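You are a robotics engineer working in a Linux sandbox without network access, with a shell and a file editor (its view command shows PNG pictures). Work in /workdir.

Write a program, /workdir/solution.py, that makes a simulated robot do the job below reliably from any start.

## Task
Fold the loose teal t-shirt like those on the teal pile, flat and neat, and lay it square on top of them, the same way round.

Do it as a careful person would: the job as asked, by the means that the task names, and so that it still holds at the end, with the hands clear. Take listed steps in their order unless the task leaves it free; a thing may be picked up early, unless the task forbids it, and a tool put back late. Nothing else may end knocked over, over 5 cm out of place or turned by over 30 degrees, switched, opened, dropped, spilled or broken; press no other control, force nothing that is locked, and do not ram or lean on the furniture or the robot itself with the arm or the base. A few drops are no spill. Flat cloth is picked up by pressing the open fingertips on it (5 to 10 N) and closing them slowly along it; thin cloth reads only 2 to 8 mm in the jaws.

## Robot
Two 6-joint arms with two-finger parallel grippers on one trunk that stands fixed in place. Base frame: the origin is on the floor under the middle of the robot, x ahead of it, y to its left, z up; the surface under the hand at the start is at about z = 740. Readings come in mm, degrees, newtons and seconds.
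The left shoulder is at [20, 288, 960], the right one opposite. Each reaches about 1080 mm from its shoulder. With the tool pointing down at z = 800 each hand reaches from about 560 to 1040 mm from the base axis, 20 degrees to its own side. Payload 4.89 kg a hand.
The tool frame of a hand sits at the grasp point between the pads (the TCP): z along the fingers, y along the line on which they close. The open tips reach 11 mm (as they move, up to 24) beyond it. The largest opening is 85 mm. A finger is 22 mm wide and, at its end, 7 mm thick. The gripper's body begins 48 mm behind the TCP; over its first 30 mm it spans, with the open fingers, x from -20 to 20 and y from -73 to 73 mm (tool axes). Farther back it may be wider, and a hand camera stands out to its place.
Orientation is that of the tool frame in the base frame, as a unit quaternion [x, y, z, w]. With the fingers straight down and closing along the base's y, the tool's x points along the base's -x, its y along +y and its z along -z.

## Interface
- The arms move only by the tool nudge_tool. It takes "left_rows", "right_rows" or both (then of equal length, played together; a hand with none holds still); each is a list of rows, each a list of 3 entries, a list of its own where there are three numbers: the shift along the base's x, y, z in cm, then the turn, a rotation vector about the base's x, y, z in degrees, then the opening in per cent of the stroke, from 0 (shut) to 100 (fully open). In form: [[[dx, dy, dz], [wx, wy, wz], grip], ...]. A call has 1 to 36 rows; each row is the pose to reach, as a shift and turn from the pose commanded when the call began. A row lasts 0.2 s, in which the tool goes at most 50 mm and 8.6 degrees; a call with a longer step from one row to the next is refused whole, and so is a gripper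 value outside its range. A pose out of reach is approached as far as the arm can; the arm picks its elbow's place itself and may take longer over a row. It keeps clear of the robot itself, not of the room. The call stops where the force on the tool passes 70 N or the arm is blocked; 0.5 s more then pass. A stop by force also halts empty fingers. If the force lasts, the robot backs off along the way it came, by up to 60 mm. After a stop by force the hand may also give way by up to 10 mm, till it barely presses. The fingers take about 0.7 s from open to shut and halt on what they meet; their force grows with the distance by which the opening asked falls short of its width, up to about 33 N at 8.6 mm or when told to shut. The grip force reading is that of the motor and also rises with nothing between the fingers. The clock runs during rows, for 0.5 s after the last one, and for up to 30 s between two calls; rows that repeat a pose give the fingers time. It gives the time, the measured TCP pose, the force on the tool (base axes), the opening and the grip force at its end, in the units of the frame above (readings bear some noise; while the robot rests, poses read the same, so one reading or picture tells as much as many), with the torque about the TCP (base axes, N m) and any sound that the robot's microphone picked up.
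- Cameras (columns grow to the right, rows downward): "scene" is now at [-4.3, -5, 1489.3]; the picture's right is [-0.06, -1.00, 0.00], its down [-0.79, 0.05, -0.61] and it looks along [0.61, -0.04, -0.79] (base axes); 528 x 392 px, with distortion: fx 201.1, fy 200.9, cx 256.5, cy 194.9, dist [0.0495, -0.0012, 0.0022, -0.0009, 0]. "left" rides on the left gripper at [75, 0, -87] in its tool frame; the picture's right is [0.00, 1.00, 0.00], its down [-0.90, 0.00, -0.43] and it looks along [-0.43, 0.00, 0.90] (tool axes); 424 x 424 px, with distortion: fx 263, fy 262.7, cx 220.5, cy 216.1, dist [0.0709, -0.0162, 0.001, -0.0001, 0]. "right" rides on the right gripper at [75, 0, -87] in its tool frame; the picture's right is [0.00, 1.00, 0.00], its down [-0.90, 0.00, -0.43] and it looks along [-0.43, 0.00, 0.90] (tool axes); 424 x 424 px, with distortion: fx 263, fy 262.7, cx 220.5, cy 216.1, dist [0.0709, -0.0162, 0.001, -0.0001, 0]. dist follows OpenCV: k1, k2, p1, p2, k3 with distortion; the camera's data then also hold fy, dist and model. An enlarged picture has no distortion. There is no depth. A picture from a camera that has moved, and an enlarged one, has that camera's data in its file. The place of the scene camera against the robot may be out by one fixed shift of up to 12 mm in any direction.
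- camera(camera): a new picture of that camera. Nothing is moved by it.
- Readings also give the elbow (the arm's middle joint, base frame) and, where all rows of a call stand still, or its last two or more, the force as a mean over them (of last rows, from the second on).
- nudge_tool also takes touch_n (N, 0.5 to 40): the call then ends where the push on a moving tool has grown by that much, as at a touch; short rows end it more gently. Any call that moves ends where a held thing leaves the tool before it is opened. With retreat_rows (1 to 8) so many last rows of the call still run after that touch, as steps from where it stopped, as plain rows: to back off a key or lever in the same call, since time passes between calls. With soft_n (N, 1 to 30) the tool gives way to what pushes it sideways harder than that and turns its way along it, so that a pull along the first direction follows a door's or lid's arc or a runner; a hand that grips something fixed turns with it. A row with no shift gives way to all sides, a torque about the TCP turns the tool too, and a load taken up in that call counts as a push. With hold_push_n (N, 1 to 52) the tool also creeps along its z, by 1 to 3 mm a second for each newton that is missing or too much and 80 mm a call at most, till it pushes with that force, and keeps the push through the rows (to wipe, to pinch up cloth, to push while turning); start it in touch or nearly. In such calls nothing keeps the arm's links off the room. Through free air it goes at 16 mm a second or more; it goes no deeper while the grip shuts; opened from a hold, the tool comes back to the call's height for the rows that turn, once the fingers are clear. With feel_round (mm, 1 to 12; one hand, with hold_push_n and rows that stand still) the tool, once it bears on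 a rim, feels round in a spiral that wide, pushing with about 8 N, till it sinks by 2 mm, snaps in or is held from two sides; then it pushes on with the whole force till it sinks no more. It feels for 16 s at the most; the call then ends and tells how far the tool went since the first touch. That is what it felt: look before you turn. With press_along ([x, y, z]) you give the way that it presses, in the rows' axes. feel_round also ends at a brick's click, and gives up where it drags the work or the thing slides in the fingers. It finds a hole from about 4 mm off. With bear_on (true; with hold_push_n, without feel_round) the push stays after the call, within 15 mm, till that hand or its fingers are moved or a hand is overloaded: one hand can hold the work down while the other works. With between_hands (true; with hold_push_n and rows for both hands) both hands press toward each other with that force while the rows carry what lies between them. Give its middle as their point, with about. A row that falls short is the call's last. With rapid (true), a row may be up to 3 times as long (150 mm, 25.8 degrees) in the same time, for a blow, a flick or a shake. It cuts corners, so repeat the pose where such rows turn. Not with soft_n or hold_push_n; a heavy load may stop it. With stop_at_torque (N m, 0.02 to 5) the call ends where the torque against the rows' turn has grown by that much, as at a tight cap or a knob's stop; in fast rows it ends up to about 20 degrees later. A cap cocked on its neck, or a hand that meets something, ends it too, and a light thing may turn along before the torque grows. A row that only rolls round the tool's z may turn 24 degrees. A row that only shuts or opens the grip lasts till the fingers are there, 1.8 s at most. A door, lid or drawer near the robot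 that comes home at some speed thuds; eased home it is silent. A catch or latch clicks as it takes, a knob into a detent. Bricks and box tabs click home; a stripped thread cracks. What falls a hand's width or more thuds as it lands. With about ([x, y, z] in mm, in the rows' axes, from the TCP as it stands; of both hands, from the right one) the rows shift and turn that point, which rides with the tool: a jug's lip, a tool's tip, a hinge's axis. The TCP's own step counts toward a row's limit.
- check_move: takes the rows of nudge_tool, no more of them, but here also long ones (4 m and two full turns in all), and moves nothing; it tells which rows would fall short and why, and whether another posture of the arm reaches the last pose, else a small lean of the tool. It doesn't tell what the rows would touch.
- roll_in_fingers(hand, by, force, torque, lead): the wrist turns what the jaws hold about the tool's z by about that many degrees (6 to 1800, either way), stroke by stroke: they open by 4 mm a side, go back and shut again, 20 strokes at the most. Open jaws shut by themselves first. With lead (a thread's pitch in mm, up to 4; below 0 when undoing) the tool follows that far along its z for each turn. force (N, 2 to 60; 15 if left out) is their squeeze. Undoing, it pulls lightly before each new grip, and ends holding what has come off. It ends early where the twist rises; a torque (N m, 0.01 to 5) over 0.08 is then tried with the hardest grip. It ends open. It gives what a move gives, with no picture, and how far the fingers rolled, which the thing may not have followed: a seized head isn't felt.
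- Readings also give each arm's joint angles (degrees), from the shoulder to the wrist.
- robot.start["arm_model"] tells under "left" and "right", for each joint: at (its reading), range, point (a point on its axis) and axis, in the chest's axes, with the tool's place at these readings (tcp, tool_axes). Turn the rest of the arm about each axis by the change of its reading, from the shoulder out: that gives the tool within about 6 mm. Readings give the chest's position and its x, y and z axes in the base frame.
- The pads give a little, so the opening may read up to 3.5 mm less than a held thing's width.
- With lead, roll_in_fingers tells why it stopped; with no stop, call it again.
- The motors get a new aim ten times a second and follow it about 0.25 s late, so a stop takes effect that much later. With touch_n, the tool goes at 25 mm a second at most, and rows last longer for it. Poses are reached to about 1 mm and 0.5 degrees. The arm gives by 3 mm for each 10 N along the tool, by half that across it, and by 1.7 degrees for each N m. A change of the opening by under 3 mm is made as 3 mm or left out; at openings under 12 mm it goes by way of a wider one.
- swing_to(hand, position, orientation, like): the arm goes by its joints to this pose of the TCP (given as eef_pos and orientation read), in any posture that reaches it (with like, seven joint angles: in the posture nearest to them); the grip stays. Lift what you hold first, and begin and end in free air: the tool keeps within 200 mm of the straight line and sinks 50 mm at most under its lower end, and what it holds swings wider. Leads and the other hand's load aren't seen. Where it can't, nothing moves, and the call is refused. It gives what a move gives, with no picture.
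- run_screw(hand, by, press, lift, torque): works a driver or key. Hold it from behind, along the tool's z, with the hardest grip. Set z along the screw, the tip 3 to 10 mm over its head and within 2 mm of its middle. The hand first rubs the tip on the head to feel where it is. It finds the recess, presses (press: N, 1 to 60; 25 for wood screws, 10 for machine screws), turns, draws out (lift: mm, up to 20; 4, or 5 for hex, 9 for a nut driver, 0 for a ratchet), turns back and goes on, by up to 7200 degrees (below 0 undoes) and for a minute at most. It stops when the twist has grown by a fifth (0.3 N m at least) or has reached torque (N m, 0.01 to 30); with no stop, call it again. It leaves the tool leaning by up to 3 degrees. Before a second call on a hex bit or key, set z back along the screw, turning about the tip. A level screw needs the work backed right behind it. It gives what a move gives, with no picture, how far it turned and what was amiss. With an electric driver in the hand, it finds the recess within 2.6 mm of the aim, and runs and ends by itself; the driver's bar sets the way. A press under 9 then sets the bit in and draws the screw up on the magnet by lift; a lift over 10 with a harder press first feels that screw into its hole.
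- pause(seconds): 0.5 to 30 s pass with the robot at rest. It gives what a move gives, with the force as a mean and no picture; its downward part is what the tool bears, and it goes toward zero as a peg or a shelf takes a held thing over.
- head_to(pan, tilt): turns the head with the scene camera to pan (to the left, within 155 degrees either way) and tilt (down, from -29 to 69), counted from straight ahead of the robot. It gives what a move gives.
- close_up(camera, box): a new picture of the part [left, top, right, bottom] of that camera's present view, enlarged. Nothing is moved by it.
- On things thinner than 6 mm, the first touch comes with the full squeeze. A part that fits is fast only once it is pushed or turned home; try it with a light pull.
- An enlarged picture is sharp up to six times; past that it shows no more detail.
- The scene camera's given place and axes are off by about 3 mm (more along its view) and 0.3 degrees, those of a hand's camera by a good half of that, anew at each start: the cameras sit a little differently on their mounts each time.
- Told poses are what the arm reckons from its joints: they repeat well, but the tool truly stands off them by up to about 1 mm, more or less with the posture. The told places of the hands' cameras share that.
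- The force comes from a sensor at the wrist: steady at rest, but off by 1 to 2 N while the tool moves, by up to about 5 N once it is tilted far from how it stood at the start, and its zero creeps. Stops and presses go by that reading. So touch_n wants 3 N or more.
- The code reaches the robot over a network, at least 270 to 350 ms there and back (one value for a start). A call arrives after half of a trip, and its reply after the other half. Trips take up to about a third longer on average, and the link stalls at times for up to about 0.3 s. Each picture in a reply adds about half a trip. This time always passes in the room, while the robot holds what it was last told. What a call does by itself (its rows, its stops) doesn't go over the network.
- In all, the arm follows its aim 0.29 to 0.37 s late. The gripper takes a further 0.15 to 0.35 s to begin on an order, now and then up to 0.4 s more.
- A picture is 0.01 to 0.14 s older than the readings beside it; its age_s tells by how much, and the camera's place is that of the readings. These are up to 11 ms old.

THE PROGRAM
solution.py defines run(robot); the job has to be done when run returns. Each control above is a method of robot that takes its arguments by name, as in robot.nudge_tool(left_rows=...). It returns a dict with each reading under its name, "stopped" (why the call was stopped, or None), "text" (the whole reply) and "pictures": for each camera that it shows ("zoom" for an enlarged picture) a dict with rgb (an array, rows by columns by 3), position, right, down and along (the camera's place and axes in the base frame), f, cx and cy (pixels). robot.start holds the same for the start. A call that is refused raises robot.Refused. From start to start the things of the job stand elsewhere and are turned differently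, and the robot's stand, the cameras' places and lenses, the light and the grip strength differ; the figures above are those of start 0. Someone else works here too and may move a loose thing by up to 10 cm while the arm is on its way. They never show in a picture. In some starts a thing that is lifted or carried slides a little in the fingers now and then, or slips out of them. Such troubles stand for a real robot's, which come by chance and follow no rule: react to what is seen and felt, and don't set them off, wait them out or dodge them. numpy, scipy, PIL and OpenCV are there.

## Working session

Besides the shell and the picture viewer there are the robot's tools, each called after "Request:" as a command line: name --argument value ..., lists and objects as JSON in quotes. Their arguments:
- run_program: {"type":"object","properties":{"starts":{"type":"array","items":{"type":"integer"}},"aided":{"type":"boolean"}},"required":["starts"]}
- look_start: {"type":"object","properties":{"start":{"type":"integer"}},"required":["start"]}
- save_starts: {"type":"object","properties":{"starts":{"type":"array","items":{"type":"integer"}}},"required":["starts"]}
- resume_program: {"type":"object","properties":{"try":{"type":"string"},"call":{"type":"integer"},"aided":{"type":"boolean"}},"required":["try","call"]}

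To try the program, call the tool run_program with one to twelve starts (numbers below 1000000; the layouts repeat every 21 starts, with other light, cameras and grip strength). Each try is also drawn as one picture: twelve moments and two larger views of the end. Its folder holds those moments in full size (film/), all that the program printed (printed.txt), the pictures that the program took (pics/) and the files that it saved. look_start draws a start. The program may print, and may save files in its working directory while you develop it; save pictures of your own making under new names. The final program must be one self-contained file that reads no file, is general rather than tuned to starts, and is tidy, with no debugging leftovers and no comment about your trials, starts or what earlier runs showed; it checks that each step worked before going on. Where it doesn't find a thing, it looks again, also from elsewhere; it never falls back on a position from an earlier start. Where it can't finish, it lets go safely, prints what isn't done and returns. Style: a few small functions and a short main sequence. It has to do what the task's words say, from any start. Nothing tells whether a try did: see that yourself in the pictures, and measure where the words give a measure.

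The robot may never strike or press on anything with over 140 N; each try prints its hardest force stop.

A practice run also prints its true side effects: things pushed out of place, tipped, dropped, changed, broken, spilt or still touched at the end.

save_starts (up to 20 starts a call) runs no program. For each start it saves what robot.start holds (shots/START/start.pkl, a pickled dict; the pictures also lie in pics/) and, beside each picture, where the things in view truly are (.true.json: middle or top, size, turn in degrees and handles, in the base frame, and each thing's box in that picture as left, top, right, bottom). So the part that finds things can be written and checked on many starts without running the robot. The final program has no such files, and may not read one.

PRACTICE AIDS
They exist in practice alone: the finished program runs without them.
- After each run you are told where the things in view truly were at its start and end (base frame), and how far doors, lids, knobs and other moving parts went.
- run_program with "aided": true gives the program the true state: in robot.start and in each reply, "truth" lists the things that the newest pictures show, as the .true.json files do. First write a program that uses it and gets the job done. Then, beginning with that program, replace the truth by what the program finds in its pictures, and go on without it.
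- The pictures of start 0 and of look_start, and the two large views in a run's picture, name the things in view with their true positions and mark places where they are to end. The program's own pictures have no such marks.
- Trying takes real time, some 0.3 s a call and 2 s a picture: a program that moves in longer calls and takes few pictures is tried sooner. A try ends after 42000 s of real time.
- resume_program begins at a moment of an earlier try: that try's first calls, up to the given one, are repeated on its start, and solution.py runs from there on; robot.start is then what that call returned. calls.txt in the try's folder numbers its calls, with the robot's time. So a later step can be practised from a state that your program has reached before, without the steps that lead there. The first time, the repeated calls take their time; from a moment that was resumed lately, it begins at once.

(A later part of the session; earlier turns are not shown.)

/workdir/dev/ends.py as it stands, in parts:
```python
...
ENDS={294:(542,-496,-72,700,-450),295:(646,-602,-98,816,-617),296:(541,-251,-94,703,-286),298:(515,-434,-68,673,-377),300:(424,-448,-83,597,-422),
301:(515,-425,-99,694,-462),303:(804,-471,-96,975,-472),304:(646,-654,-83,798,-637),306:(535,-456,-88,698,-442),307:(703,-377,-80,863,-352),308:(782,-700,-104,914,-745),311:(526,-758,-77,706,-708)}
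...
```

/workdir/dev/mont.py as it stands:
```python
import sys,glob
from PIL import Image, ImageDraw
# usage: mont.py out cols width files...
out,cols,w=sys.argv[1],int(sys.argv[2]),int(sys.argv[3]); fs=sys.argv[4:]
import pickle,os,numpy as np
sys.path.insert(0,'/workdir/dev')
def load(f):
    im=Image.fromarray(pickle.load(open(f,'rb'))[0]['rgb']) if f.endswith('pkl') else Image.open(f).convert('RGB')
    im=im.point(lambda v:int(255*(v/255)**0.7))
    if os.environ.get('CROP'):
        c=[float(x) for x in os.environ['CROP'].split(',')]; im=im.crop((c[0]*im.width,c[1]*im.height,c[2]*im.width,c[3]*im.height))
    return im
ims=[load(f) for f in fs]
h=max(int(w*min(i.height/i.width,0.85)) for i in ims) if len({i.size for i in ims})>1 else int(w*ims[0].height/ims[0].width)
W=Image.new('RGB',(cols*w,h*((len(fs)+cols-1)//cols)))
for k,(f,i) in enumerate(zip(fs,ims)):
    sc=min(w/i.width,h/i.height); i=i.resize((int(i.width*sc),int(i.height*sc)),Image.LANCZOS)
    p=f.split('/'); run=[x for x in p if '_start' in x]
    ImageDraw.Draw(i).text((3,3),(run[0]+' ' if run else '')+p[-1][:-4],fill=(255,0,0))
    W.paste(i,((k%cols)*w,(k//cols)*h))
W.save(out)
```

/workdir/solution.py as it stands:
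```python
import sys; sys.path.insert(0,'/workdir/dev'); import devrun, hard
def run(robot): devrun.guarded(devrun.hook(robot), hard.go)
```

Request:
run_program --starts '[395,416,437,458,479,500,392,413,434,379,388,389]' --aided true

```text
start 395: the program ran to its end; ended at 221 s after 78 calls; force stops 0; side effects: none; picture: runs/031_start395/film.png
truly, at the start (base frame, mm): loose teal t-shirt middle [602.0, -390.0, 781.0], its own corners (two of the hem, then the upper outer ends) [[476.0, -324.0, 742.0], [605.0, -372.0, 741.0], [504.0, -451.0, 743.0], [547.0, -301.0, 741.0]], the middle of its top edge [739.0, -424.0, 749.0], 13% lying open; folded teal t-shirt middle [532.0, -759.0, 769.0], turned -78.0 degrees; folded teal t-shirt middle [544.0, -746.0, 749.0], turned -80.0 degrees
truly, at the end (base frame, mm): loose teal t-shirt middle [500.0, -772.0, 792.0], its own corners (two of the hem, then the upper outer ends) [[580.0, -734.0, 783.0], [584.0, -800.0, 786.0], [579.0, -785.0, 780.0], [613.0, -783.0, 796.0]], the middle of its top edge [701.0, -732.0, 781.0], 30% lying open; white piano key middle [412.0, 400.0, 746.0], turned -89.0 degrees; white piano key middle [412.0, 350.0, 746.0], turned -89.0 degrees; white piano key middle [412.0, 450.0, 746.0], turned -88.0 degrees; white piano key middle [412.0, 500.0, 746.0], turned -91.0 degrees; grey key cover middle [565.0, 300.0, 747.0], turned 0.0 degrees; white piano key middle [412.0, 550.0, 746.0], turned -91.0 degrees; folded teal t-shirt middle [524.0, -761.0, 769.0], turned -77.0 degrees; red piano case middle [581.0, 532.0, 766.0], turned -90.0 degrees

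start 416: the program ran to its end; ended at 231 s after 78 calls; force stops 0; side effects: none; picture: runs/031_start416/film.png
truly, at the start (base frame, mm): loose teal t-shirt middle [602.0, -391.0, 781.0], its own corners (two of the hem, then the upper outer ends) [[476.0, -324.0, 742.0], [605.0, -373.0, 741.0], [504.0, -452.0, 743.0], [547.0, -301.0, 741.0]], the middle of its top edge [738.0, -424.0, 749.0], 13% lying open; folded teal t-shirt middle [531.0, -759.0, 769.0], turned -78.0 degrees; folded teal t-shirt middle [544.0, -746.0, 749.0], turned -80.0 degrees
truly, at the end (base frame, mm): loose teal t-shirt middle [505.0, -756.0, 791.0], its own corners (two of the hem, then the upper outer ends) [[602.0, -672.0, 792.0], [607.0, -765.0, 788.0], [586.0, -773.0, 793.0], [624.0, -735.0, 797.0]], the middle of its top edge [697.0, -724.0, 781.0], 30% lying open; white piano key middle [412.0, 400.0, 746.0], turned -90.0 degrees; white piano key middle [412.0, 350.0, 746.0], turned -89.0 degrees; white piano key middle [412.0, 450.0, 746.0], turned -88.0 degrees; white piano key middle [412.0, 500.0, 746.0], turned -91.0 degrees; grey key cover middle [565.0, 300.0, 747.0], turned 0.0 degrees; white piano key middle [412.0, 550.0, 746.0], turned -91.0 degrees; folded teal t-shirt middle [521.0, -758.0, 769.0], turned -77.0 degrees; red piano case middle [581.0, 532.0, 766.0], turned -90.0 degrees

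start 437: the program ran to its end; ended at 243 s after 89 calls; force stops 0; side effects: none; picture: runs/031_start437/film.png
truly, at the start (base frame, mm): loose teal t-shirt middle [602.0, -390.0, 781.0], its own corners (two of the hem, then the upper outer ends) [[476.0, -324.0, 742.0], [605.0, -372.0, 741.0], [504.0, -451.0, 743.0], [547.0, -301.0, 741.0]], the middle of its top edge [739.0, -424.0, 749.0], 13% lying open; folded teal t-shirt middle [532.0, -759.0, 769.0], turned -78.0 degrees; folded teal t-shirt middle [544.0, -746.0, 749.0], turned -80.0 degrees
truly, at the end (base frame, mm): loose teal t-shirt middle [500.0, -767.0, 793.0], its own corners (two of the hem, then the upper outer ends) [[642.0, -751.0, 795.0], [624.0, -809.0, 789.0], [564.0, -850.0, 796.0], [588.0, -686.0, 791.0]], the middle of its top edge [679.0, -743.0, 789.0], 28% lying open; white piano key middle [412.0, 400.0, 746.0], turned -89.0 degrees; white piano key middle [412.0, 350.0, 746.0], turned -89.0 degrees; white piano key middle [412.0, 450.0, 746.0], turned -88.0 degrees; white piano key middle [412.0, 500.0, 746.0], turned -91.0 degrees; grey key cover middle [565.0, 300.0, 747.0], turned 0.0 degrees; white piano key middle [412.0, 550.0, 746.0], turned -91.0 degrees; folded teal t-shirt middle [523.0, -760.0, 769.0], turned -78.0 degrees; red piano case middle [581.0, 532.0, 766.0], turned -90.0 degrees
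Trouble: the shirt sticks out over the pile
Not done: the shirt does not lie neatly folded on the pile.

start 458: the program ran to its end; ended at 230 s after 81 calls; force stops 0; side effects: none; picture: runs/031_start458/film.png
truly, at the start (base frame, mm): loose teal t-shirt middle [602.0, -390.0, 781.0], its own corners (two of the hem, then the upper outer ends) [[476.0, -324.0, 742.0], [605.0, -372.0, 741.0], [504.0, -451.0, 743.0], [547.0, -301.0, 741.0]], the middle of its top edge [739.0, -424.0, 749.0], 13% lying open; folded teal t-shirt middle [532.0, -759.0, 769.0], turned -78.0 degrees; folded teal t-shirt middle [544.0, -746.0, 749.0], turned -80.0 degrees
truly, at the end (base frame, mm): loose teal t-shirt middle [503.0, -766.0, 793.0], its own corners (two of the hem, then the upper outer ends) [[624.0, -714.0, 787.0], [616.0, -790.0, 790.0], [577.0, -830.0, 793.0], [573.0, -706.0, 788.0]], the middle of its top edge [687.0, -749.0, 781.0], 29% lying open; white piano key middle [412.0, 400.0, 746.0], turned -89.0 degrees; white piano key middle [412.0, 450.0, 746.0], turned -88.0 degrees; white piano key middle [412.0, 350.0, 746.0], turned -89.0 degrees; white piano key middle [412.0, 500.0, 746.0], turned -91.0 degrees; grey key cover middle [565.0, 300.0, 747.0], turned 0.0 degrees; white piano key middle [412.0, 550.0, 746.0], turned -91.0 degrees; folded teal t-shirt middle [524.0, -756.0, 769.0], turned -78.0 degrees; red piano case middle [581.0, 532.0, 766.0], turned -90.0 degrees
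Trouble: the shirt sticks out over the pile
Not done: the shirt does not lie neatly folded on the pile.

start 479: the program ran to its end; ended at 229 s after 78 calls; force stops 0; side effects: none; picture: runs/031_start479/film.png
truly, at the start (base frame, mm): loose teal t-shirt middle [602.0, -390.0, 781.0], its own corners (two of the hem, then the upper outer ends) [[476.0, -324.0, 742.0], [605.0, -372.0, 741.0], [504.0, -451.0, 743.0], [547.0, -301.0, 741.0]], the middle of its top edge [739.0, -424.0, 749.0], 13% lying open; folded teal t-shirt middle [532.0, -759.0, 769.0], turned -78.0 degrees; folded teal t-shirt middle [544.0, -746.0, 749.0], turned -80.0 degrees
truly, at the end (base frame, mm): loose teal t-shirt middle [503.0, -776.0, 793.0], its own corners (two of the hem, then the upper outer ends) [[619.0, -732.0, 801.0], [615.0, -797.0, 798.0], [603.0, -800.0, 790.0], [556.0, -771.0, 807.0]], the middle of its top edge [688.0, -757.0, 784.0], 28% lying open; white piano key middle [412.0, 400.0, 746.0], turned -89.0 degrees; white piano key middle [412.0, 350.0, 746.0], turned -89.0 degrees; white piano key middle [412.0, 450.0, 746.0], turned -88.0 degrees; white piano key middle [412.0, 500.0, 746.0], turned -91.0 degrees; grey key cover middle [565.0, 300.0, 747.0], turned 0.0 degrees; white piano key middle [412.0, 550.0, 746.0], turned -91.0 degrees; folded teal t-shirt middle [523.0, -758.0, 769.0], turned -77.0 degrees; red piano case middle [581.0, 532.0, 766.0], turned -90.0 degrees

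start 500: the program ran to its end; ended at 239 s after 78 calls; force stops 0; side effects: none; picture: runs/031_start500/film.png
truly, at the start (base frame, mm): loose teal t-shirt middle [602.0, -390.0, 781.0], its own corners (two of the hem, then the upper outer ends) [[476.0, -324.0, 742.0], [605.0, -372.0, 741.0], [504.0, -451.0, 743.0], [547.0, -301.0, 741.0]], the middle of its top edge [739.0, -424.0, 749.0], 13% lying open; folded teal t-shirt middle [532.0, -759.0, 769.0], turned -78.0 degrees; folded teal t-shirt middle [544.0, -746.0, 749.0], turned -80.0 degrees
truly, at the end (base frame, mm): loose teal t-shirt middle [502.0, -770.0, 792.0], its own corners (two of the hem, then the upper outer ends) [[632.0, -732.0, 795.0], [623.0, -800.0, 791.0], [596.0, -792.0, 789.0], [606.0, -754.0, 805.0]], the middle of its top edge [682.0, -739.0, 781.0], 29% lying open; white piano key middle [412.0, 400.0, 746.0], turned -89.0 degrees; white piano key middle [412.0, 350.0, 746.0], turned -89.0 degrees; white piano key middle [412.0, 450.0, 746.0], turned -88.0 degrees; white piano key middle [412.0, 500.0, 746.0], turned -91.0 degrees; grey key cover middle [565.0, 300.0, 747.0], turned 0.0 degrees; white piano key middle [412.0, 550.0, 746.0], turned -91.0 degrees; folded teal t-shirt middle [523.0, -757.0, 769.0], turned -77.0 degrees; red piano case middle [581.0, 532.0, 766.0], turned -90.0 degrees

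start 392: the program ran to its end; ended at 254 s after 87 calls; force stops 0; side effects: none; picture: runs/031_start392/film.png
truly, at the start (base frame, mm): loose teal t-shirt middle [716.0, -364.0, 781.0], its own corners (two of the hem, then the upper outer ends) [[588.0, -303.0, 742.0], [719.0, -346.0, 741.0], [621.0, -429.0, 743.0], [658.0, -277.0, 741.0]], the middle of its top edge [854.0, -392.0, 749.0], 13% lying open; folded teal t-shirt middle [787.0, -702.0, 769.0], turned -103.0 degrees
truly, at the end (base frame, mm): loose teal t-shirt middle [773.0, -697.0, 793.0], its own corners (two of the hem, then the upper outer ends) [[901.0, -696.0, 789.0], [879.0, -757.0, 792.0], [863.0, -776.0, 790.0], [805.0, -696.0, 788.0]], the middle of its top edge [949.0, -745.0, 781.0], 27% lying open; white piano key middle [562.0, 400.0, 746.0], turned -89.0 degrees; white piano key middle [562.0, 450.0, 746.0], turned -89.0 degrees; white piano key middle [562.0, 500.0, 746.0], turned -88.0 degrees; folded teal t-shirt middle [791.0, -697.0, 769.0], turned -103.0 degrees; white piano key middle [562.0, 550.0, 746.0], turned -91.0 degrees

start 413: the program ran to its end; ended at 258 s after 88 calls; force stops 0; side effects: none; picture: runs/031_start413/film.png
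truly, at the start (base frame, mm): loose teal t-shirt middle [716.0, -364.0, 781.0], its own corners (two of the hem, then the upper outer ends) [[588.0, -303.0, 742.0], [719.0, -346.0, 741.0], [621.0, -429.0, 743.0], [658.0, -277.0, 741.0]], the middle of its top edge [854.0, -392.0, 749.0], 13% lying open; folded teal t-shirt middle [787.0, -702.0, 769.0], turned -103.0 degrees
truly, at the end (base frame, mm): loose teal t-shirt middle [767.0, -699.0, 792.0], its own corners (two of the hem, then the upper outer ends) [[900.0, -684.0, 804.0], [862.0, -788.0, 797.0], [846.0, -738.0, 785.0], [843.0, -682.0, 795.0]], the middle of its top edge [944.0, -736.0, 781.0], 29% lying open; white piano key middle [562.0, 400.0, 746.0], turned -89.0 degrees; white piano key middle [562.0, 450.0, 746.0], turned -89.0 degrees; white piano key middle [562.0, 500.0, 746.0], turned -88.0 degrees; folded teal t-shirt middle [783.0, -703.0, 769.0], turned -102.0 degrees; white piano key middle [562.0, 550.0, 746.0], turned -91.0 degrees

start 434: the program ran to its end; ended at 322 s after 115 calls; force stops 0; side effects: none; picture: runs/031_start434/film.png
truly, at the start (base frame, mm): loose teal t-shirt middle [716.0, -364.0, 781.0], its own corners (two of the hem, then the upper outer ends) [[588.0, -303.0, 742.0], [719.0, -346.0, 741.0], [621.0, -429.0, 743.0], [658.0, -277.0, 741.0]], the middle of its top edge [854.0, -392.0, 749.0], 13% lying open
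truly, at the end (base frame, mm): loose teal t-shirt middle [779.0, -692.0, 791.0], its own corners (two of the hem, then the upper outer ends) [[923.0, -700.0, 784.0], [864.0, -765.0, 797.0], [863.0, -758.0, 788.0], [880.0, -653.0, 789.0]], the middle of its top edge [958.0, -731.0, 781.0], 28% lying open; white piano key middle [562.0, 400.0, 746.0], turned -89.0 degrees; white piano key middle [562.0, 450.0, 746.0], turned -89.0 degrees; white piano key middle [562.0, 500.0, 746.0], turned -88.0 degrees; folded teal t-shirt middle [790.0, -699.0, 769.0], turned -102.0 degrees; white piano key middle [562.0, 550.0, 746.0], turned -91.0 degrees

start 379: the program ran to its end; ended at 239 s after 87 calls; force stops 0; side effects: none; picture: runs/031_start379/film.png
truly, at the start (base frame, mm): loose teal t-shirt middle [648.0, -296.0, 781.0], its own corners (two of the hem, then the upper outer ends) [[511.0, -254.0, 742.0], [648.0, -277.0, 741.0], [563.0, -374.0, 743.0], [577.0, -218.0, 741.0]], the middle of its top edge [788.0, -303.0, 749.0], 13% lying open; folded teal t-shirt middle [649.0, -605.0, 769.0], turned -99.0 degrees; folded teal t-shirt middle [665.0, -604.0, 749.0], turned -101.0 degrees
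truly, at the end (base frame, mm): loose teal t-shirt middle [628.0, -602.0, 792.0], its own corners (two of the hem, then the upper outer ends) [[759.0, -583.0, 785.0], [725.0, -636.0, 785.0], [736.0, -630.0, 788.0], [719.0, -554.0, 789.0]], the middle of its top edge [812.0, -628.0, 781.0], 29% lying open; white piano key middle [512.0, 450.0, 746.0], turned -89.0 degrees; white piano key middle [512.0, 500.0, 746.0], turned -89.0 degrees; white piano key middle [512.0, 550.0, 746.0], turned -88.0 degrees; folded teal t-shirt middle [647.0, -602.0, 769.0], turned -98.0 degrees

start 388: the program ran to its end; ended at 218 s after 77 calls; force stops 0; side effects: none; picture: runs/031_start388/film.png
truly, at the start (base frame, mm): loose teal t-shirt middle [647.0, -178.0, 781.0], its own corners (two of the hem, then the upper outer ends) [[505.0, -194.0, 742.0], [640.0, -162.0, 741.0], [600.0, -284.0, 743.0], [552.0, -135.0, 741.0]], the middle of its top edge [779.0, -130.0, 749.0], 13% lying open; folded teal t-shirt middle [658.0, -656.0, 769.0], turned -82.0 degrees; folded teal t-shirt middle [672.0, -642.0, 749.0], turned -85.0 degrees
truly, at the end (base frame, mm): loose teal t-shirt middle [630.0, -658.0, 792.0], its own corners (two of the hem, then the upper outer ends) [[746.0, -608.0, 795.0], [752.0, -700.0, 794.0], [698.0, -712.0, 788.0], [729.0, -675.0, 806.0]], the middle of its top edge [817.0, -643.0, 781.0], 29% lying open; white piano key middle [462.0, 500.0, 746.0], turned -89.0 degrees; white piano key middle [462.0, 550.0, 746.0], turned -89.0 degrees; folded teal t-shirt middle [647.0, -652.0, 769.0], turned -83.0 degrees; grey key cover middle [615.0, 450.0, 747.0], turned 0.0 degrees

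start 389: the program ran to its end; ended at 219 s after 78 calls; force stops 0; side effects: none; picture: runs/031_start389/film.png
truly, at the start (base frame, mm): loose teal t-shirt middle [490.0, -112.0, 781.0], its own corners (two of the hem, then the upper outer ends) [[364.0, -45.0, 742.0], [494.0, -94.0, 741.0], [391.0, -172.0, 743.0], [436.0, -22.0, 741.0]], the middle of its top edge [626.0, -147.0, 749.0], 13% lying open; folded teal t-shirt middle [561.0, -574.0, 769.0], turned -79.0 degrees; folded teal t-shirt middle [574.0, -560.0, 749.0], turned -82.0 degrees
truly, at the end (base frame, mm): loose teal t-shirt middle [543.0, -574.0, 792.0], its own corners (two of the hem, then the upper outer ends) [[682.0, -490.0, 783.0], [653.0, -598.0, 796.0], [636.0, -629.0, 789.0], [613.0, -518.0, 790.0]], the middle of its top edge [724.0, -547.0, 781.0], 28% lying open; grey key cover middle [465.0, 500.0, 747.0], turned 0.0 degrees; folded teal t-shirt middle [553.0, -573.0, 769.0], turned -78.0 degrees
```

```bash
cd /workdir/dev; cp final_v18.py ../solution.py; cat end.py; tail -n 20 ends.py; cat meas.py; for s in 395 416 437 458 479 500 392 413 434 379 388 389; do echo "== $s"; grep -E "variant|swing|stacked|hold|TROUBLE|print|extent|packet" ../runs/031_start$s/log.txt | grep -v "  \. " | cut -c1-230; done
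```

```text
"""end.py run: the last right-hand picture of each try, in the frame of the pile's true place at the end"""
import sys,glob,json,numpy as np,cv2,geo
from core import *
from ends import ENDS
ims=[]
for d in sorted(glob.glob(f'/workdir/runs/{sys.argv[1]}_start*')):
    n=int(d.split('start')[1])
    if n not in ENDS: continue
    x,y,t,nx,ny=ENDS[n]; pile=Frame(np.array([x,y],float),t+90)
    f=sorted(glob.glob(d+'/pics/*_right.png'))[-1]; p=json.load(open(f[:-3]+'json')); p['rgb']=cv2.imread(f)[...,::-1].copy()
    cam=np.array(p['position']); poses={'left':pose((440,400),1150,opening=85),'right':pose((-900,-900),100)}
    s=Sight(p,poses); tab=Table(x-300,x+300,y-300,y+300)
    def E(z):
        plan=Plan([s],tab,z); return pile.local(plan.places(largest(plan.cloth)))
    lo,hi=E(779),E(795); pr=find_prints(Plan([s],tab,797))
    a0,a1,b0,b1=hi[:,0].min(),lo[:,0].max(),lo[:,1].min(),lo[:,1].max()
    print(n,'along %4.0f %4.0f across %4.0f %4.0f size %3.0f x %3.0f'%(a0,a1,b0,b1,a1-a0,b1-b0),'neck',pile.local([nx,ny]).round(),'print',[(pile.local(q.origin).round().tolist(),round(float(wrap(q.angle-pile.angle)),1)) for q in pr],'camera',pile.local(cam[:2]).round())
    A,B=np.meshgrid(np.arange(230,-230,-1.),np.arange(195,-195,-1.),indexing='ij'); P=np.dstack([pile.world(np.dstack([A,B])),0*A+787])
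    im=cv2.remap(p['rgb'],*project(p,P),cv2.INTER_CUBIC); g=np.float32(im); im=np.uint8(np.clip((g/np.median(g[100:400,80:300,1]))**.9*135,0,255)); px=lambda a,b:(int(195-b),int(230-a))
    cv2.rectangle(im,px(186,143),px(-186,-143),(255,255,0),1); cv2.circle(im,px(*pile.local([nx,ny])),3,(255,0,255),-1)
    cv2.putText(im,str(n),(3,455),0,.6,(255,0,0),2); ims.append(im)
c=4; ims+=[ims[0]*0]*(-len(ims)%c); geo.save('/tmp/a.png',np.vstack([np.hstack(ims[i:i+c]) for i in range(0,len(ims),c)]))
# start: (pile x, y, turn, neck x, y) truly at the end
ENDS={294:(542,-496,-72,700,-450),295:(646,-602,-98,816,-617),296:(541,-251,-94,703,-286),298:(515,-434,-68,673,-377),300:(424,-448,-83,597,-422),
301:(515,-425,-99,694,-462),303:(804,-471,-96,975,-472),304:(646,-654,-83,798,-637),306:(535,-456,-88,698,-442),307:(703,-377,-80,863,-352),308:(782,-700,-104,914,-745),311:(526,-758,-77,706,-708)}
ENDS.update({316:(647,-601,-98,807,-650),318:(609,-361,-71,774,-325),320:(573,-512,-96,745,-535),323:(738,-501,-75,903,-467),325:(647,-653,-83,810,-626),326:(553,-574,-78,710,-536),
329:(790,-699,-102,972,-740),330:(602,-363,-100,767,-396),331:(697,-452,-77,867,-416),333:(489,-365,-84,645,-386),334:(545,-379,-93,711,-399)})
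ENDS.update({336:(542,-496,-72,699,-435),337:(645,-604,-98,815,-634),338:(541,-251,-94,709,-280),340:(515,-434,-68,676,-386),341:(571,-512,-95,737,-524),343:(520,-423,-100,685,-463),
345:(808,-471,-95,969,-484),348:(535,-456,-88,693,-459),349:(700,-380,-80,857,-361),353:(525,-757,-77,679,-734),356:(582,-285,-85,764,-262)})
ENDS.update({358:(648,-603,-98,818,-619),360:(609,-361,-71,778,-329),362:(571,-509,-96,742,-535),363:(424,-448,-83,599,-440),365:(739,-499,-76,907,-457),367:(645,-653,-83,806,-629),
368:(553,-575,-78,717,-550),369:(535,-456,-88,702,-446),371:(783,-697,-105,923,-727),373:(698,-452,-77,876,-416),376:(545,-379,-93,706,-405)})
"""meas.py run [nth]: stacked shirt in the pile's frame (picture + numbers)"""
import sys,re,glob,pickle,subprocess,numpy as np,cv2,core,geo,devrun
from core import *
run=sys.argv[1]; nth=sys.argv[2:] or ['0']; ims=[]
for f in subprocess.run(['python','pick.py',run,'stacked','right',*nth],capture_output=True,text=True).stdout.split():
    p,poses,tab,truth=pickle.load(open(f,'rb')); d=f.rsplit('/',1)[0]; n=int(f.split('/')[-1][1:4])
    tp=[t for t in truth or [] if 'folded' in t['name'] and t['centre'][2]>760]
    if tp: pile=Frame(np.array(tp[0]['centre'][:2]),tp[0]['yaw']+90)
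    else:
        l=[l for l in open(d+'/log.txt') if re.match(r'\[\d+ .*\] pile',l) and int(l[1:].split()[0])<=n][-1]
        m=re.findall(r'Frame\(\[(.*?)\],(.*?)\)',l)[-1]; pile=Frame(np.array(m[0].split(),float),float(m[1]))
    s=Sight(p,poses); plan=Plan([s],tab,783); E=pile.local(plan.places(plan.cloth&plan.inside(pile.world(FOLDED),120)))
    sides=[(round(E[abs(E[:,0]-a)<5,1].min()),round(E[abs(E[:,0]-a)<5,1].max())) for a in (-150,-50,50,110)]
    pr=find_prints(Plan([s],tab,797))
    print(d[-8:],'along',E[:,0].min().round(),E[:,0].max().round(),'across',E[:,1].min().round(),E[:,1].max().round(),'size',np.ptp(E,axis=0).round(),sides,[(pile.local(q.origin).round().tolist(),round(wrap(q.angle-pile.angle),1)) for q in pr])
    A,B=np.meshgrid(np.arange(230,-230,-1.),np.arange(195,-195,-1.),indexing='ij'); P=np.dstack([pile.world(np.dstack([A,B])),0*A+785])
    im=np.uint8(255*(cv2.remap(p['rgb'],*project(p,P),cv2.INTER_CUBIC)/255)**.7); px=lambda a,b:(int(195-b),int(230-a))
    cv2.rectangle(im,px(175,142),px(-184,-142),(255,255,0),1)
    for t in truth or []:
        if 'loose' in t['name']:
            L=lambda q:np.c_[pile.local(np.array(q)[:,:2]),np.array(q)[:,2]].round().astype(int).tolist()
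            print('    corners',L(t['corners']),'own',L(t['own_corners']+[t['neck']]),'top',t['top_z'])
            for c in L(t['own_corners']+[t['neck']]): cv2.circle(im,px(*c[:2]),3,(255,0,255),-1)
            for c in L(t['corners']): cv2.circle(im,px(*c[:2]),3,(0,255,0),-1)
    cv2.putText(im,d[-8:],(3,455),0,.5,(255,0,0)); ims.append(im)
c=4 if len(ims)>10 else 5
ims+=[ims[0]*0]*(-len(ims)%c); geo.save('/tmp/a.png',np.vstack([np.hstack(ims[i:i+c]) for i in range(0,len(ims),c)]))
== 395
[0 0s 0] variant A
[60 164s 4776] hold 138.00
[62 168s 4781] packet Frame([ 478. -136.],448.8) 0.00
[62 168s 4781] extent [[-0.0, -2.0, -1.0], [330.0, 313.0, 322.0]] [[-136.0, -132.0, -137.0], [134.0, 133.0, 143.0]]
[64 179s 5082] print [33.  -1.6] -0.15
[64 179s 5082] swing 23.04 {'left': 36.586404498833645, 'right': -0.21325965963328639}
[73 206s 6246] stacked [(array([26.3, -5.4]), -0.09407487486402033)] [-199.5 -146.9] [195.7 135.2] 177.66
== 416
[0 0s 0] variant A
[60 171s 5409] hold 138.00
[62 176s 5414] packet Frame([ 467. -158.],448.3) 6.12
[62 176s 5414] extent [[-5.0, -2.0, 4.0], [361.0, 363.0, 377.0]] [[-137.0, -137.0, -134.0], [136.0, 136.0, 141.0]]
[64 187s 5703] print [ 17.  -11.3] -1.54
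[64 187s 5703] swing 29.90 {'left': 30.514409268881533, 'right': 0.12795330222476609}
[73 214s 6635] stacked [(array([18.2, -3.6]), 1.4844710865544926)] [-188.1 -148.8] [194.1 157.6] 174.55
== 437
[0 0s 0] variant B
[68 178s 5383] hold 138.00
[70 183s 5388] packet Frame([ 557. -183.],448.7) 0.00
[70 183s 5388] extent [[-3.0, -0.0, 4.0], [354.0, 345.0, 341.0]] [[-138.0, -138.0, -138.0], [132.0, 142.0, 139.0]]
[72 195s 5749] print [3.  3.4] -1.61
[72 195s 5749] swing 23.94 {'left': 36.59897435286117, 'right': -1.4209165845879717}
[81 221s 6663] stacked [(array([-4. , -5.6]), 9.005830734881812)] [-193.  -160.3] [168.4 158. ] 160.51
[81 221s 6663] TROUBLE the shirt sticks out over the pile
== 458
[0 0s 0] variant B
[60 165s 4942] hold 138.00
[62 170s 4947] packet Frame([ 541. -181.],446.3) 0.94
[62 170s 4947] extent [[1.0, -4.0, 1.0], [372.0, 347.0, 345.0]] [[-137.0, -136.0, -139.0], [134.0, 135.0, 139.0]]
[64 182s 5353] print [ 9.1 -3.7] 0.79
[64 182s 5353] swing 23.94 {'left': 36.479330492504, 'right': -0.0748456420265459}
[73 209s 6394] stacked [(array([  4.5, -16.8]), -1.2849478199349278)] [-191.2 -161.3] [179.1 155.8] 168.27
[73 209s 6394] TROUBLE the shirt sticks out over the pile
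== 479
[0 0s 0] variant C
[60 172s 5055] hold 138.00
[62 177s 5060] packet Frame([ 537. -165.],446.0) 0.00
[62 177s 5060] extent [[-1.0, -5.0, -0.0], [363.0, 351.0, 361.0]] [[-136.0, -134.0, -132.0], [130.0, 135.0, 137.0]]
[64 188s 5346] print [10.1  6.3] -3.67
[64 188s 5346] swing 23.94 {'left': 36.46203257193886, 'right': 0.28683407432973224}
[73 213s 6341] stacked [(array([  8.6, -18.2]), -4.672951638303488)] [-195.9 -154. ] [178.8 135.8] 170.17
== 500
[0 0s 0] variant C
[60 180s 5372] hold 138.00
[62 185s 5377] packet Frame([ 555. -167.],446.7) 0.31
[62 185s 5377] extent [[-2.0, -3.0, -0.0], [367.0, 347.0, 356.0]] [[-139.0, -136.0, -135.0], [137.0, 137.0, 139.0]]
[64 196s 5658] print [6.2 3.6] 2.55
[64 196s 5658] swing 23.93 {'left': 36.41885185536971, 'right': -0.20493060503625088}
[73 223s 6630] stacked [(array([  2.6, -12.9]), 1.2009387905377196)] [-198.  -152.6] [176.3 143.7] 168.21
== 392
[0 0s 0] variant B
[65 184s 5026] hold 138.00
[67 189s 5031] packet Frame([ 578. -124.],448.8) 0.44
[67 189s 5031] extent [[-2.0, -1.0, -2.0], [361.0, 349.0, 355.0]] [[-134.0, -135.0, -135.0], [129.0, 136.0, 138.0]]
[69 199s 5338] print [10.4 -4.9] -0.23
[69 199s 5338] swing 19.24 {'left': 36.52187712819928, 'right': -0.369905299235266}
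[77 222s 6339] stacked [(array([11.1, -4.7]), -1.2336270467014003)] [-184.4 -141.2] [180.3 135.9] 166.14
== 413
[0 0s 0] variant B
[65 186s 5006] hold 138.00
[67 191s 5010] packet Frame([ 588. -138.],448.8) 0.00
[67 191s 5010] extent [[-3.0, -2.0, 2.0], [355.0, 348.0, 349.0]] [[-139.0, -137.0, -137.0], [134.0, 138.0, 141.0]]
[69 202s 5346] print [6.6 2.1] 3.55
[69 202s 5346] swing 20.37 {'left': 24.621447450398247, 'right': -0.24971960022510267}
[77 225s 6376] stacked [(array([5.9, 2.7]), 5.199281895135499)] [-185.9 -143.8] [186.  156.7] 161.19
== 434
[0 0s 0] variant B
[93 255s 7180] hold 138.00
[95 260s 7185] packet Frame([ 585. -134.],449.0) 0.31
[95 260s 7185] extent [[-3.0, -1.0, -0.0], [368.0, 346.0, 360.0]] [[-137.0, -133.0, -129.0], [128.0, 132.0, 139.0]]
[97 270s 7284] print [14.1  4.3] 0.01
[97 270s 7284] swing 19.62 {'left': 24.184351317906668, 'right': 0.09047532379372089}
[105 291s 7682] stacked [(array([14. ,  3.5]), 1.597367098733713)] [-179.7 -150.6] [183.9 139.8] 176.09
== 379
[0 0s 0] variant B
[65 173s 4690] hold 138.00
[67 177s 4694] packet Frame([541. -69.],451.0) 0.75
[67 177s 4694] extent [[-2.0, -3.0, 0.0], [360.0, 354.0, 358.0]] [[-137.0, -139.0, -135.0], [133.0, 139.0, 140.0]]
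[69 188s 5061] print [13.5 -5.1] 3.20
[69 188s 5061] swing 20.28 {'left': 30.34057006535013, 'right': -0.5142969571627958}
[77 210s 6051] stacked [(array([12.4,  0.3]), 1.6196274355062883)] [-189.4 -157.7] [186.5 139.1] 171.17
== 388
[0 0s 0] variant B
[60 164s 5023] hold 138.00
[62 168s 5027] packet Frame([473.  -7.],450.1) 0.00
[62 168s 5027] extent [[-1.0, -3.0, 2.0], [337.0, 320.0, 347.0]] [[-140.0, -137.0, -133.0], [138.0, 138.0, 140.0]]
[64 179s 5369] print [18.6 -5. ] 0.22
[64 179s 5369] swing 18.18 {'left': 36.428731311844615, 'right': -0.14410554344829382}
[72 202s 6334] stacked [(array([14.1, -1.8]), -0.17378272352507906)] [-187.4 -152.4] [187.6 141.2] 172.35
== 389
[0 0s 0] variant B
[60 165s 4973] hold 138.00
[62 168s 4977] packet Frame([463.  25.],449.5) 0.06
[62 168s 4977] extent [[-2.0, -2.0, -0.0], [358.0, 350.0, 357.0]] [[-137.0, -136.0, -138.0], [136.0, 139.0, 142.0]]
[64 178s 5255] print [7.3 0.2] -1.35
[64 178s 5255] swing 22.88 {'left': 36.28611055140411, 'right': -0.14634583861239886}
[73 203s 6245] stacked [(array([14.7,  1.9]), 4.818610726709039)] [-180.3 -139.6] [188.7 144.3] 162.26
```

```bash
cd /workdir/dev; cat >> ends.py <<'EOF'
ENDS.update({395:(524,-761,-77,701,-732),416:(521,-758,-77,697,-724),437:(523,-760,-78,679,-743),458:(524,-756,-78,687,-749),479:(523,-758,-77,688,-757),500:(523,-757,-77,682,-739),
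392:(791,-697,-103,949,-745),413:(783,-703,-102,944,-736),434:(790,-699,-102,958,-731),379:(647,-602,-98,812,-628),388:(647,-652,-83,817,-643),389:(553,-573,-78,724,-547)})
EOF
python end.py 031; cp /tmp/a.png /tmp/end031.png
```

```text
379 along -189  190 across -158  138 size 379 x 297 neck [167.  -3.] print [([12.0, -2.0], 3.3)] camera [-148.  -23.]
388 along -188  187 across -153  141 size 375 x 294 neck [170. -12.] print [([12.0, -1.0], 0.2)] camera [-143.   14.]
389 along -175  194 across -138  143 size 370 x 281 neck [173. -10.] print [([19.0, 3.0], 4.3)] camera [-137.   28.]
392 along -185  182 across -141  139 size 367 x 280 neck [165. -11.] print [([11.0, -4.0], -1.8)] camera [-173.  -35.]
395 along -201  193 across -150  135 size 394 x 285 neck [179. -12.] print [([24.0, -6.0], -0.8)] camera [-143.   31.]
413 along -191  187 across -149  154 size 378 x 303 neck [164.   1.] print [([6.0, -0.0], 5.5)] camera [-169.  -29.]
416 along -186  198 across -149  158 size 383 x 307 neck [179.  -6.] print [([20.0, -3.0], 1.9)] camera [-138.   29.]
434 along -182  184 across -151  143 size 366 x 294 neck [171.   4.] print [([17.0, 5.0], 0.4)] camera [-173.  -26.]
437 along -193  168 across -161  157 size 361 x 318 neck [156. -16.] print [([-6.0, -4.0], 8.5)] camera [-142.   31.]
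458 along -190  180 across -161  157 size 370 x 318 neck [161. -27.] print [([4.0, -16.0], -0.9)] camera [-140.   29.]
479 along -194  180 across -156  135 size 374 x 292 neck [161. -36.] print [([10.0, -19.0], -4.9)] camera [-138.   29.]
500 along -195  178 across -155  145 size 373 x 300 neck [159. -18.] print [([4.0, -13.0], 1.4)] camera [-139.   30.]
```

View /tmp/end031.png

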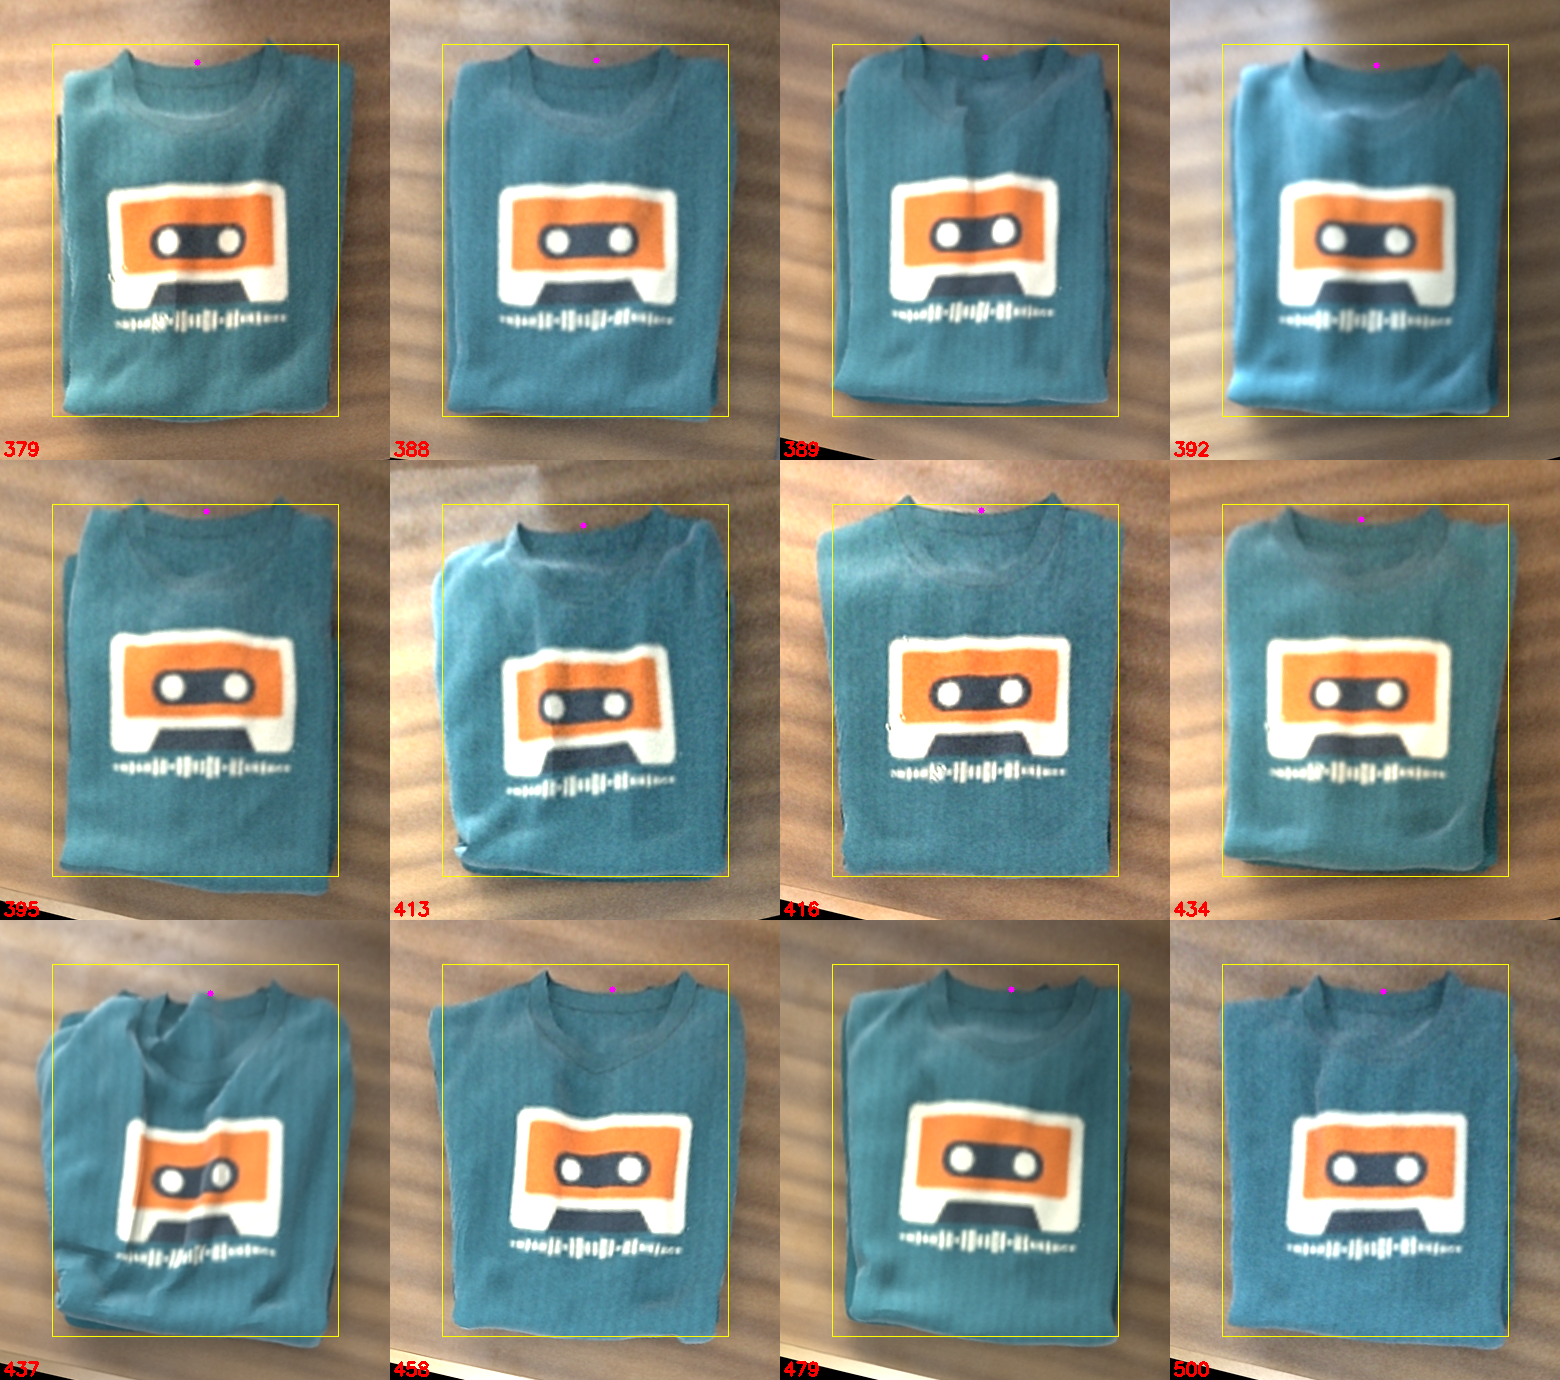

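```bash
cd /workdir/dev; for s in 395 416 392 413 434 379 388 389; do echo "== $s"; grep -E '!!' ../runs/031_start$s/log.txt | sed -e 's/.*!!/!!/' | cut -c1-170 | sort | uniq -c | sort -rn | head -8; done; echo; grep -v "  \. " ../runs/031_start434/log.txt | grep -v "    T" | cut -c1-150 | head -70
```

```text
== 395
== 416
== 392
== 413
      1 !! stopped in row 3 (right hand): the held thing left the tool; the commanded pose is now the measured one
== 434
      2 !! stopped in row 9 (right hand): the force on the tool changed by as much as was asked; the commanded pose now lies on the row's line, as far along as the tool got
== 379
== 388
== 389

[0 0s 0] variant B
[0 0s 0] table (27.378036, Table(near=435, far=1155, right=-985, left=215))
[3 3s 4] pile Frame([ 788. -702.],-13.7) Frame([ 787. -699.],-13.9) 0.84
[3 3s 4] survey 352.88
[6 8s 9] tip [ 588.3 -315.3] [ 584.8 -317.5]
[13 24s 491] lowest [ 703.8  -53.7 1020.8] [ 688.1  -48.2 1025.6]
[16 31s 805] took
[16 31s 805] span 678.51
[19 39s 1217] diagonal [  0   5  30  65 105 145 185 225 255 250 275 250 230 205 180 145 115  35  40   0] 1132.00 {'left': 55.625, 'right': 88.75} 245.
[27 57s 2087] lowest [ 718.6   89.9 1060.4] [ 719.    89.9 1056.4]
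[30 66s 2482] took
[30 66s 2482] span 660.10
[33 74s 2881] diagonal [  0  15  40  80 115 160 200 240 265 255 295 275 250 225 195 155 120  40  45] 1216.50 {'left': 65.9375, 'right': 107.1875} 261.
[41 92s 3512] lowest [625.9 -64.  991. ] [625.6 -64.2 990.9]
[44 101s 3817] took
[44 101s 3817] span 715.71
[47 108s 4114] diagonal [  0  20  40  65 100 135 175 350 395 390 370 360 345 330 310 295 235 215 155   5   0] 1751.25 {'left': 60.625, 'right': 197.81
[51 121s 4596] cuff [ -71.5 -308.7] Frame([ 707. -423.],128.5) 1.00
[55 134s 5077] hanging 649.31
[59 146s 5563] spread Frame([ 790. -537.],98.7) 7.88
[59 146s 5563] hem [ 688.  -155.4] [array([-168.,  218.]), array([-184.,  217.]), array([-204.,  217.]), array([-218.,  216.])]
[63 159s 6100] hanging 622.71
[64 165s 6271] laid Frame([ 561. -485.],87.8) 610.26
[68 171s 6350] both sides Frame([ 578. -499.],86.6) 579.38
[68 171s 6350] one side Frame([ 566. -501.],88.5) 11.56
[68 171s 6350] near edge [ 6. 17. 24. 27. 27. 25. 18.  8.] 128.81 1.82
[72 188s 6663] flap
[76 194s 6726] both sides Frame([ 582. -482.],88.5) 0.00
[76 194s 6726] strip [[-111.0, -121.0, -126.0, -128.0, -131.0, -133.0, -131.0], [119.0, 114.0, 114.0, 115.0, 120.0, 125.0, 137.0]]
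[76 194s 6726] half Frame([593. -61.],268.5) 369.27 42.90
[80 213s 7048] flap
[83 222s 7139] pile Frame([ 788. -703.],-13.8) Frame([ 788. -701.],-13.1) 0.84
[83 222s 7141] push 0 -255.00
[88 239s 7162] pile Frame([ 531. -647.],-11.8) Frame([ 532. -648.],-11.4) 0.85
[88 239s 7162] push 1 336.35
[93 255s 7180] pile Frame([ 603. -321.],-11.6) Frame([ 605. -319.],-12.2) 0.85
[93 255s 7180] hold 138.00
[95 260s 7185] packet Frame([ 585. -134.],449.0) 0.31
[95 260s 7185] extent [[-3.0, -1.0, -0.0], [368.0, 346.0, 360.0]] [[-137.0, -133.0, -129.0], [128.0, 132.0, 139.0]]
[97 270s 7284] print [14.1  4.3] 0.01
[97 270s 7284] swing 19.62 {'left': 24.184351317906668, 'right': 0.09047532379372089}
[100 278s 7479] over (array([ 3.1, -1.2]), 1.0673285777761805)
[101 283s 7598] down
[105 291s 7682] stacked [(array([14. ,  3.5]), 1.597367098733713)] [-179.7 -150.6] [183.9 139.8] 176.09
[105 291s 7682] push 0 265.34
[110 306s 7769] under Frame([ 877. -385.],-13.0) Frame([ 862. -385.],-14.6)
[110 306s 7769] push 1 -324.34
[115 322s 7859] under Frame([ 808. -697.],-11.5) Frame([ 794. -697.],-13.1)
[115 322s 7859] END ok
```

```bash
cd /workdir/dev; for s in 395 416 479 392; do echo "== $s"; awk '/\] half /{p=1} p{print; n++} n>9{exit}' ../runs/031_start$s/log.txt | grep -v "    T" | cut -c1-230; done; python mont.py /tmp/m.png 4 390 $(for s in 395 416 479 500 437 458 392 413; do ls ../runs/031_start$s/v*_packet.png | tail -n 1; done)
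```

```text
== 395
[48 121s 3865] half Frame([ 477. -117.],267.5) 366.32 39.22
[49 126s 3891]   . l[378, -473, 767, -16, -19, 57] w54.3 F[0.2, -2.0, 1.8] r[545, -488, 768, -24, 7, -2] w54.3 F[-1.0, 0.8, 2.3]
[50 130s 4089]   . l[379, -473, 770, -16, -19, 57] w4.4 F[0.9, -1.2, 7.0] r[545, -488, 770, -24, 7, -2] w4.0 F[-2.4, 1.8, 7.4]
[51 138s 4497]   . l[395, 148, 784, 5, -30, 57] w4.4 F[2.5, -2.2, 0.8] r[569, 140, 786, -2, -30, -2] w4.0 F[-3.9, 0.5, 3.3]
[52 138s 4517] flap
[53 140s 4626]   . l[394, 147, 784, 5, -30, 57] w28.3 F[-1.5, -1.1, 0.4] r[570, 140, 786, -2, -30, -2] w27.6 F[-1.0, -0.1, 2.1]
[54 147s 4756]   . l[440, 400, 1150, 0, 0, 0] w85.1 F[0.4, -0.9, -0.4] r[464, -760, 1200, 1, 0, 0] w83.2 F[-0.4, -0.7, 0.4]
[55 147s 4758] pile Frame([ 530. -762.],12.3) Frame([ 530. -762.],12.0) 0.85
[55 147s 4758] push 1 225.00
== 416
[48 127s 4290] half Frame([ 469. -108.],267.7) 370.58 47.86
[49 133s 4341]   . l[374, -468, 768, -23, -19, 48] w53.1 F[0.3, 0.7, -0.7] r[554, -484, 768, -30, 7, -2] w54.5 F[-0.8, 0.0, 1.4]
[50 139s 4658]   . l[374, -467, 769, -23, -20, 48] w6.9 F[0.1, 1.7, 7.8] r[553, -483, 769, -30, 7, -2] w5.6 F[-1.6, 0.3, 6.0]
[51 147s 5097]   . l[387, 151, 784, -1, -30, 48] w6.3 F[3.6, -0.6, -1.3] r[573, 145, 786, -2, -30, -2] w4.3 F[-1.9, 1.6, 2.8]
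[52 147s 5123] flap
[53 150s 5278]   . l[386, 151, 783, -1, -30, 48] w28.4 F[0.1, 0.3, -1.6] r[573, 145, 786, -2, -30, -2] w28.4 F[1.5, 1.5, 1.6]
[54 156s 5389]   . l[441, 400, 1150, 0, 0, 0] w84.8 F[-0.1, 0.0, -0.3] r[467, -759, 1200, 1, 0, 0] w84.8 F[0.7, 0.6, 0.4]
[55 156s 5391] pile Frame([ 532. -760.],12.6) Frame([ 532. -759.],12.4) 0.86
[55 156s 5391] push 1 225.00
== 479
[48 128s 4042] half Frame([ 553. -105.],269.0) 369.04 43.75
[49 135s 4082]   . l[445, -468, 767, 21, -12, -41] w54.4 F[-1.4, -0.2, 0.7] r[635, -478, 766, 0, 6, -1] w53.1 F[0.1, 1.0, 3.6]
[50 141s 4443]   . l[445, -468, 769, 22, -12, -41] w4.8 F[0.7, 0.3, 7.7] r[635, -478, 769, 0, 6, -1] w5.1 F[-1.1, 2.5, 7.3]
[51 148s 4827]   . l[456, 155, 783, 5, -30, -41] w4.8 F[0.9, -0.5, 0.3] r[648, 153, 785, 5, -30, -1] w4.5 F[-2.0, 1.0, -0.4]
[52 148s 4852] flap
[53 151s 4950]   . l[456, 155, 783, 5, -30, -41] w27.5 F[-0.3, -0.1, -0.6] r[648, 152, 785, 5, -30, -1] w28.5 F[-0.9, 1.0, -0.4]
[54 157s 5036]   . l[440, 400, 1149, 0, 0, 0] w84.8 F[0.1, -1.1, 0.6] r[468, -757, 1200, 1, 0, 0] w83.2 F[-0.2, 0.9, -0.3]
[55 157s 5037] pile Frame([ 534. -760.],12.1) Frame([ 534. -759.],11.9) 0.86
[55 157s 5038] push 1 225.00
== 392
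[48 119s 3975] half Frame([590. -64.],268.2) 370.29 41.09
[49 126s 4019]   . l[479, -432, 768, 30, 0, -12] w53.2 F[-0.5, -1.0, -0.2] r[667, -439, 766, 0, 5, -2] w54.0 F[-0.1, 0.2, 3.6]
[50 132s 4364]   . l[480, -432, 768, 31, 0, -11] w3.6 F[-0.2, 0.0, 7.0] r[667, -439, 768, 0, 6, -2] w7.6 F[-0.9, 0.4, 6.3]
[51 140s 4744]   . l[500, 204, 783, 11, -30, 7] w3.6 F[1.4, -0.2, 0.4] r[686, 194, 786, 16, -24, -2] w6.4 F[-0.9, -1.0, 0.1]
[52 140s 4768] flap
[53 142s 4862]   . l[500, 204, 783, 11, -30, 8] w27.6 F[0.2, 0.1, 0.0] r[686, 194, 785, 16, -24, -2] w28.4 F[-0.2, -0.6, 0.0]
[54 148s 4981]   . l[440, 400, 1150, 0, 0, 0] w83.2 F[0.1, -0.1, -0.4] r[694, -691, 1200, 3, -1, 0] w84.8 F[-0.1, 0.1, 0.6]
[55 148s 4982] pile Frame([ 786. -702.],-14.4) Frame([ 786. -701.],-14.2) 0.85
[55 148s 4986] push 0 -260.54
```

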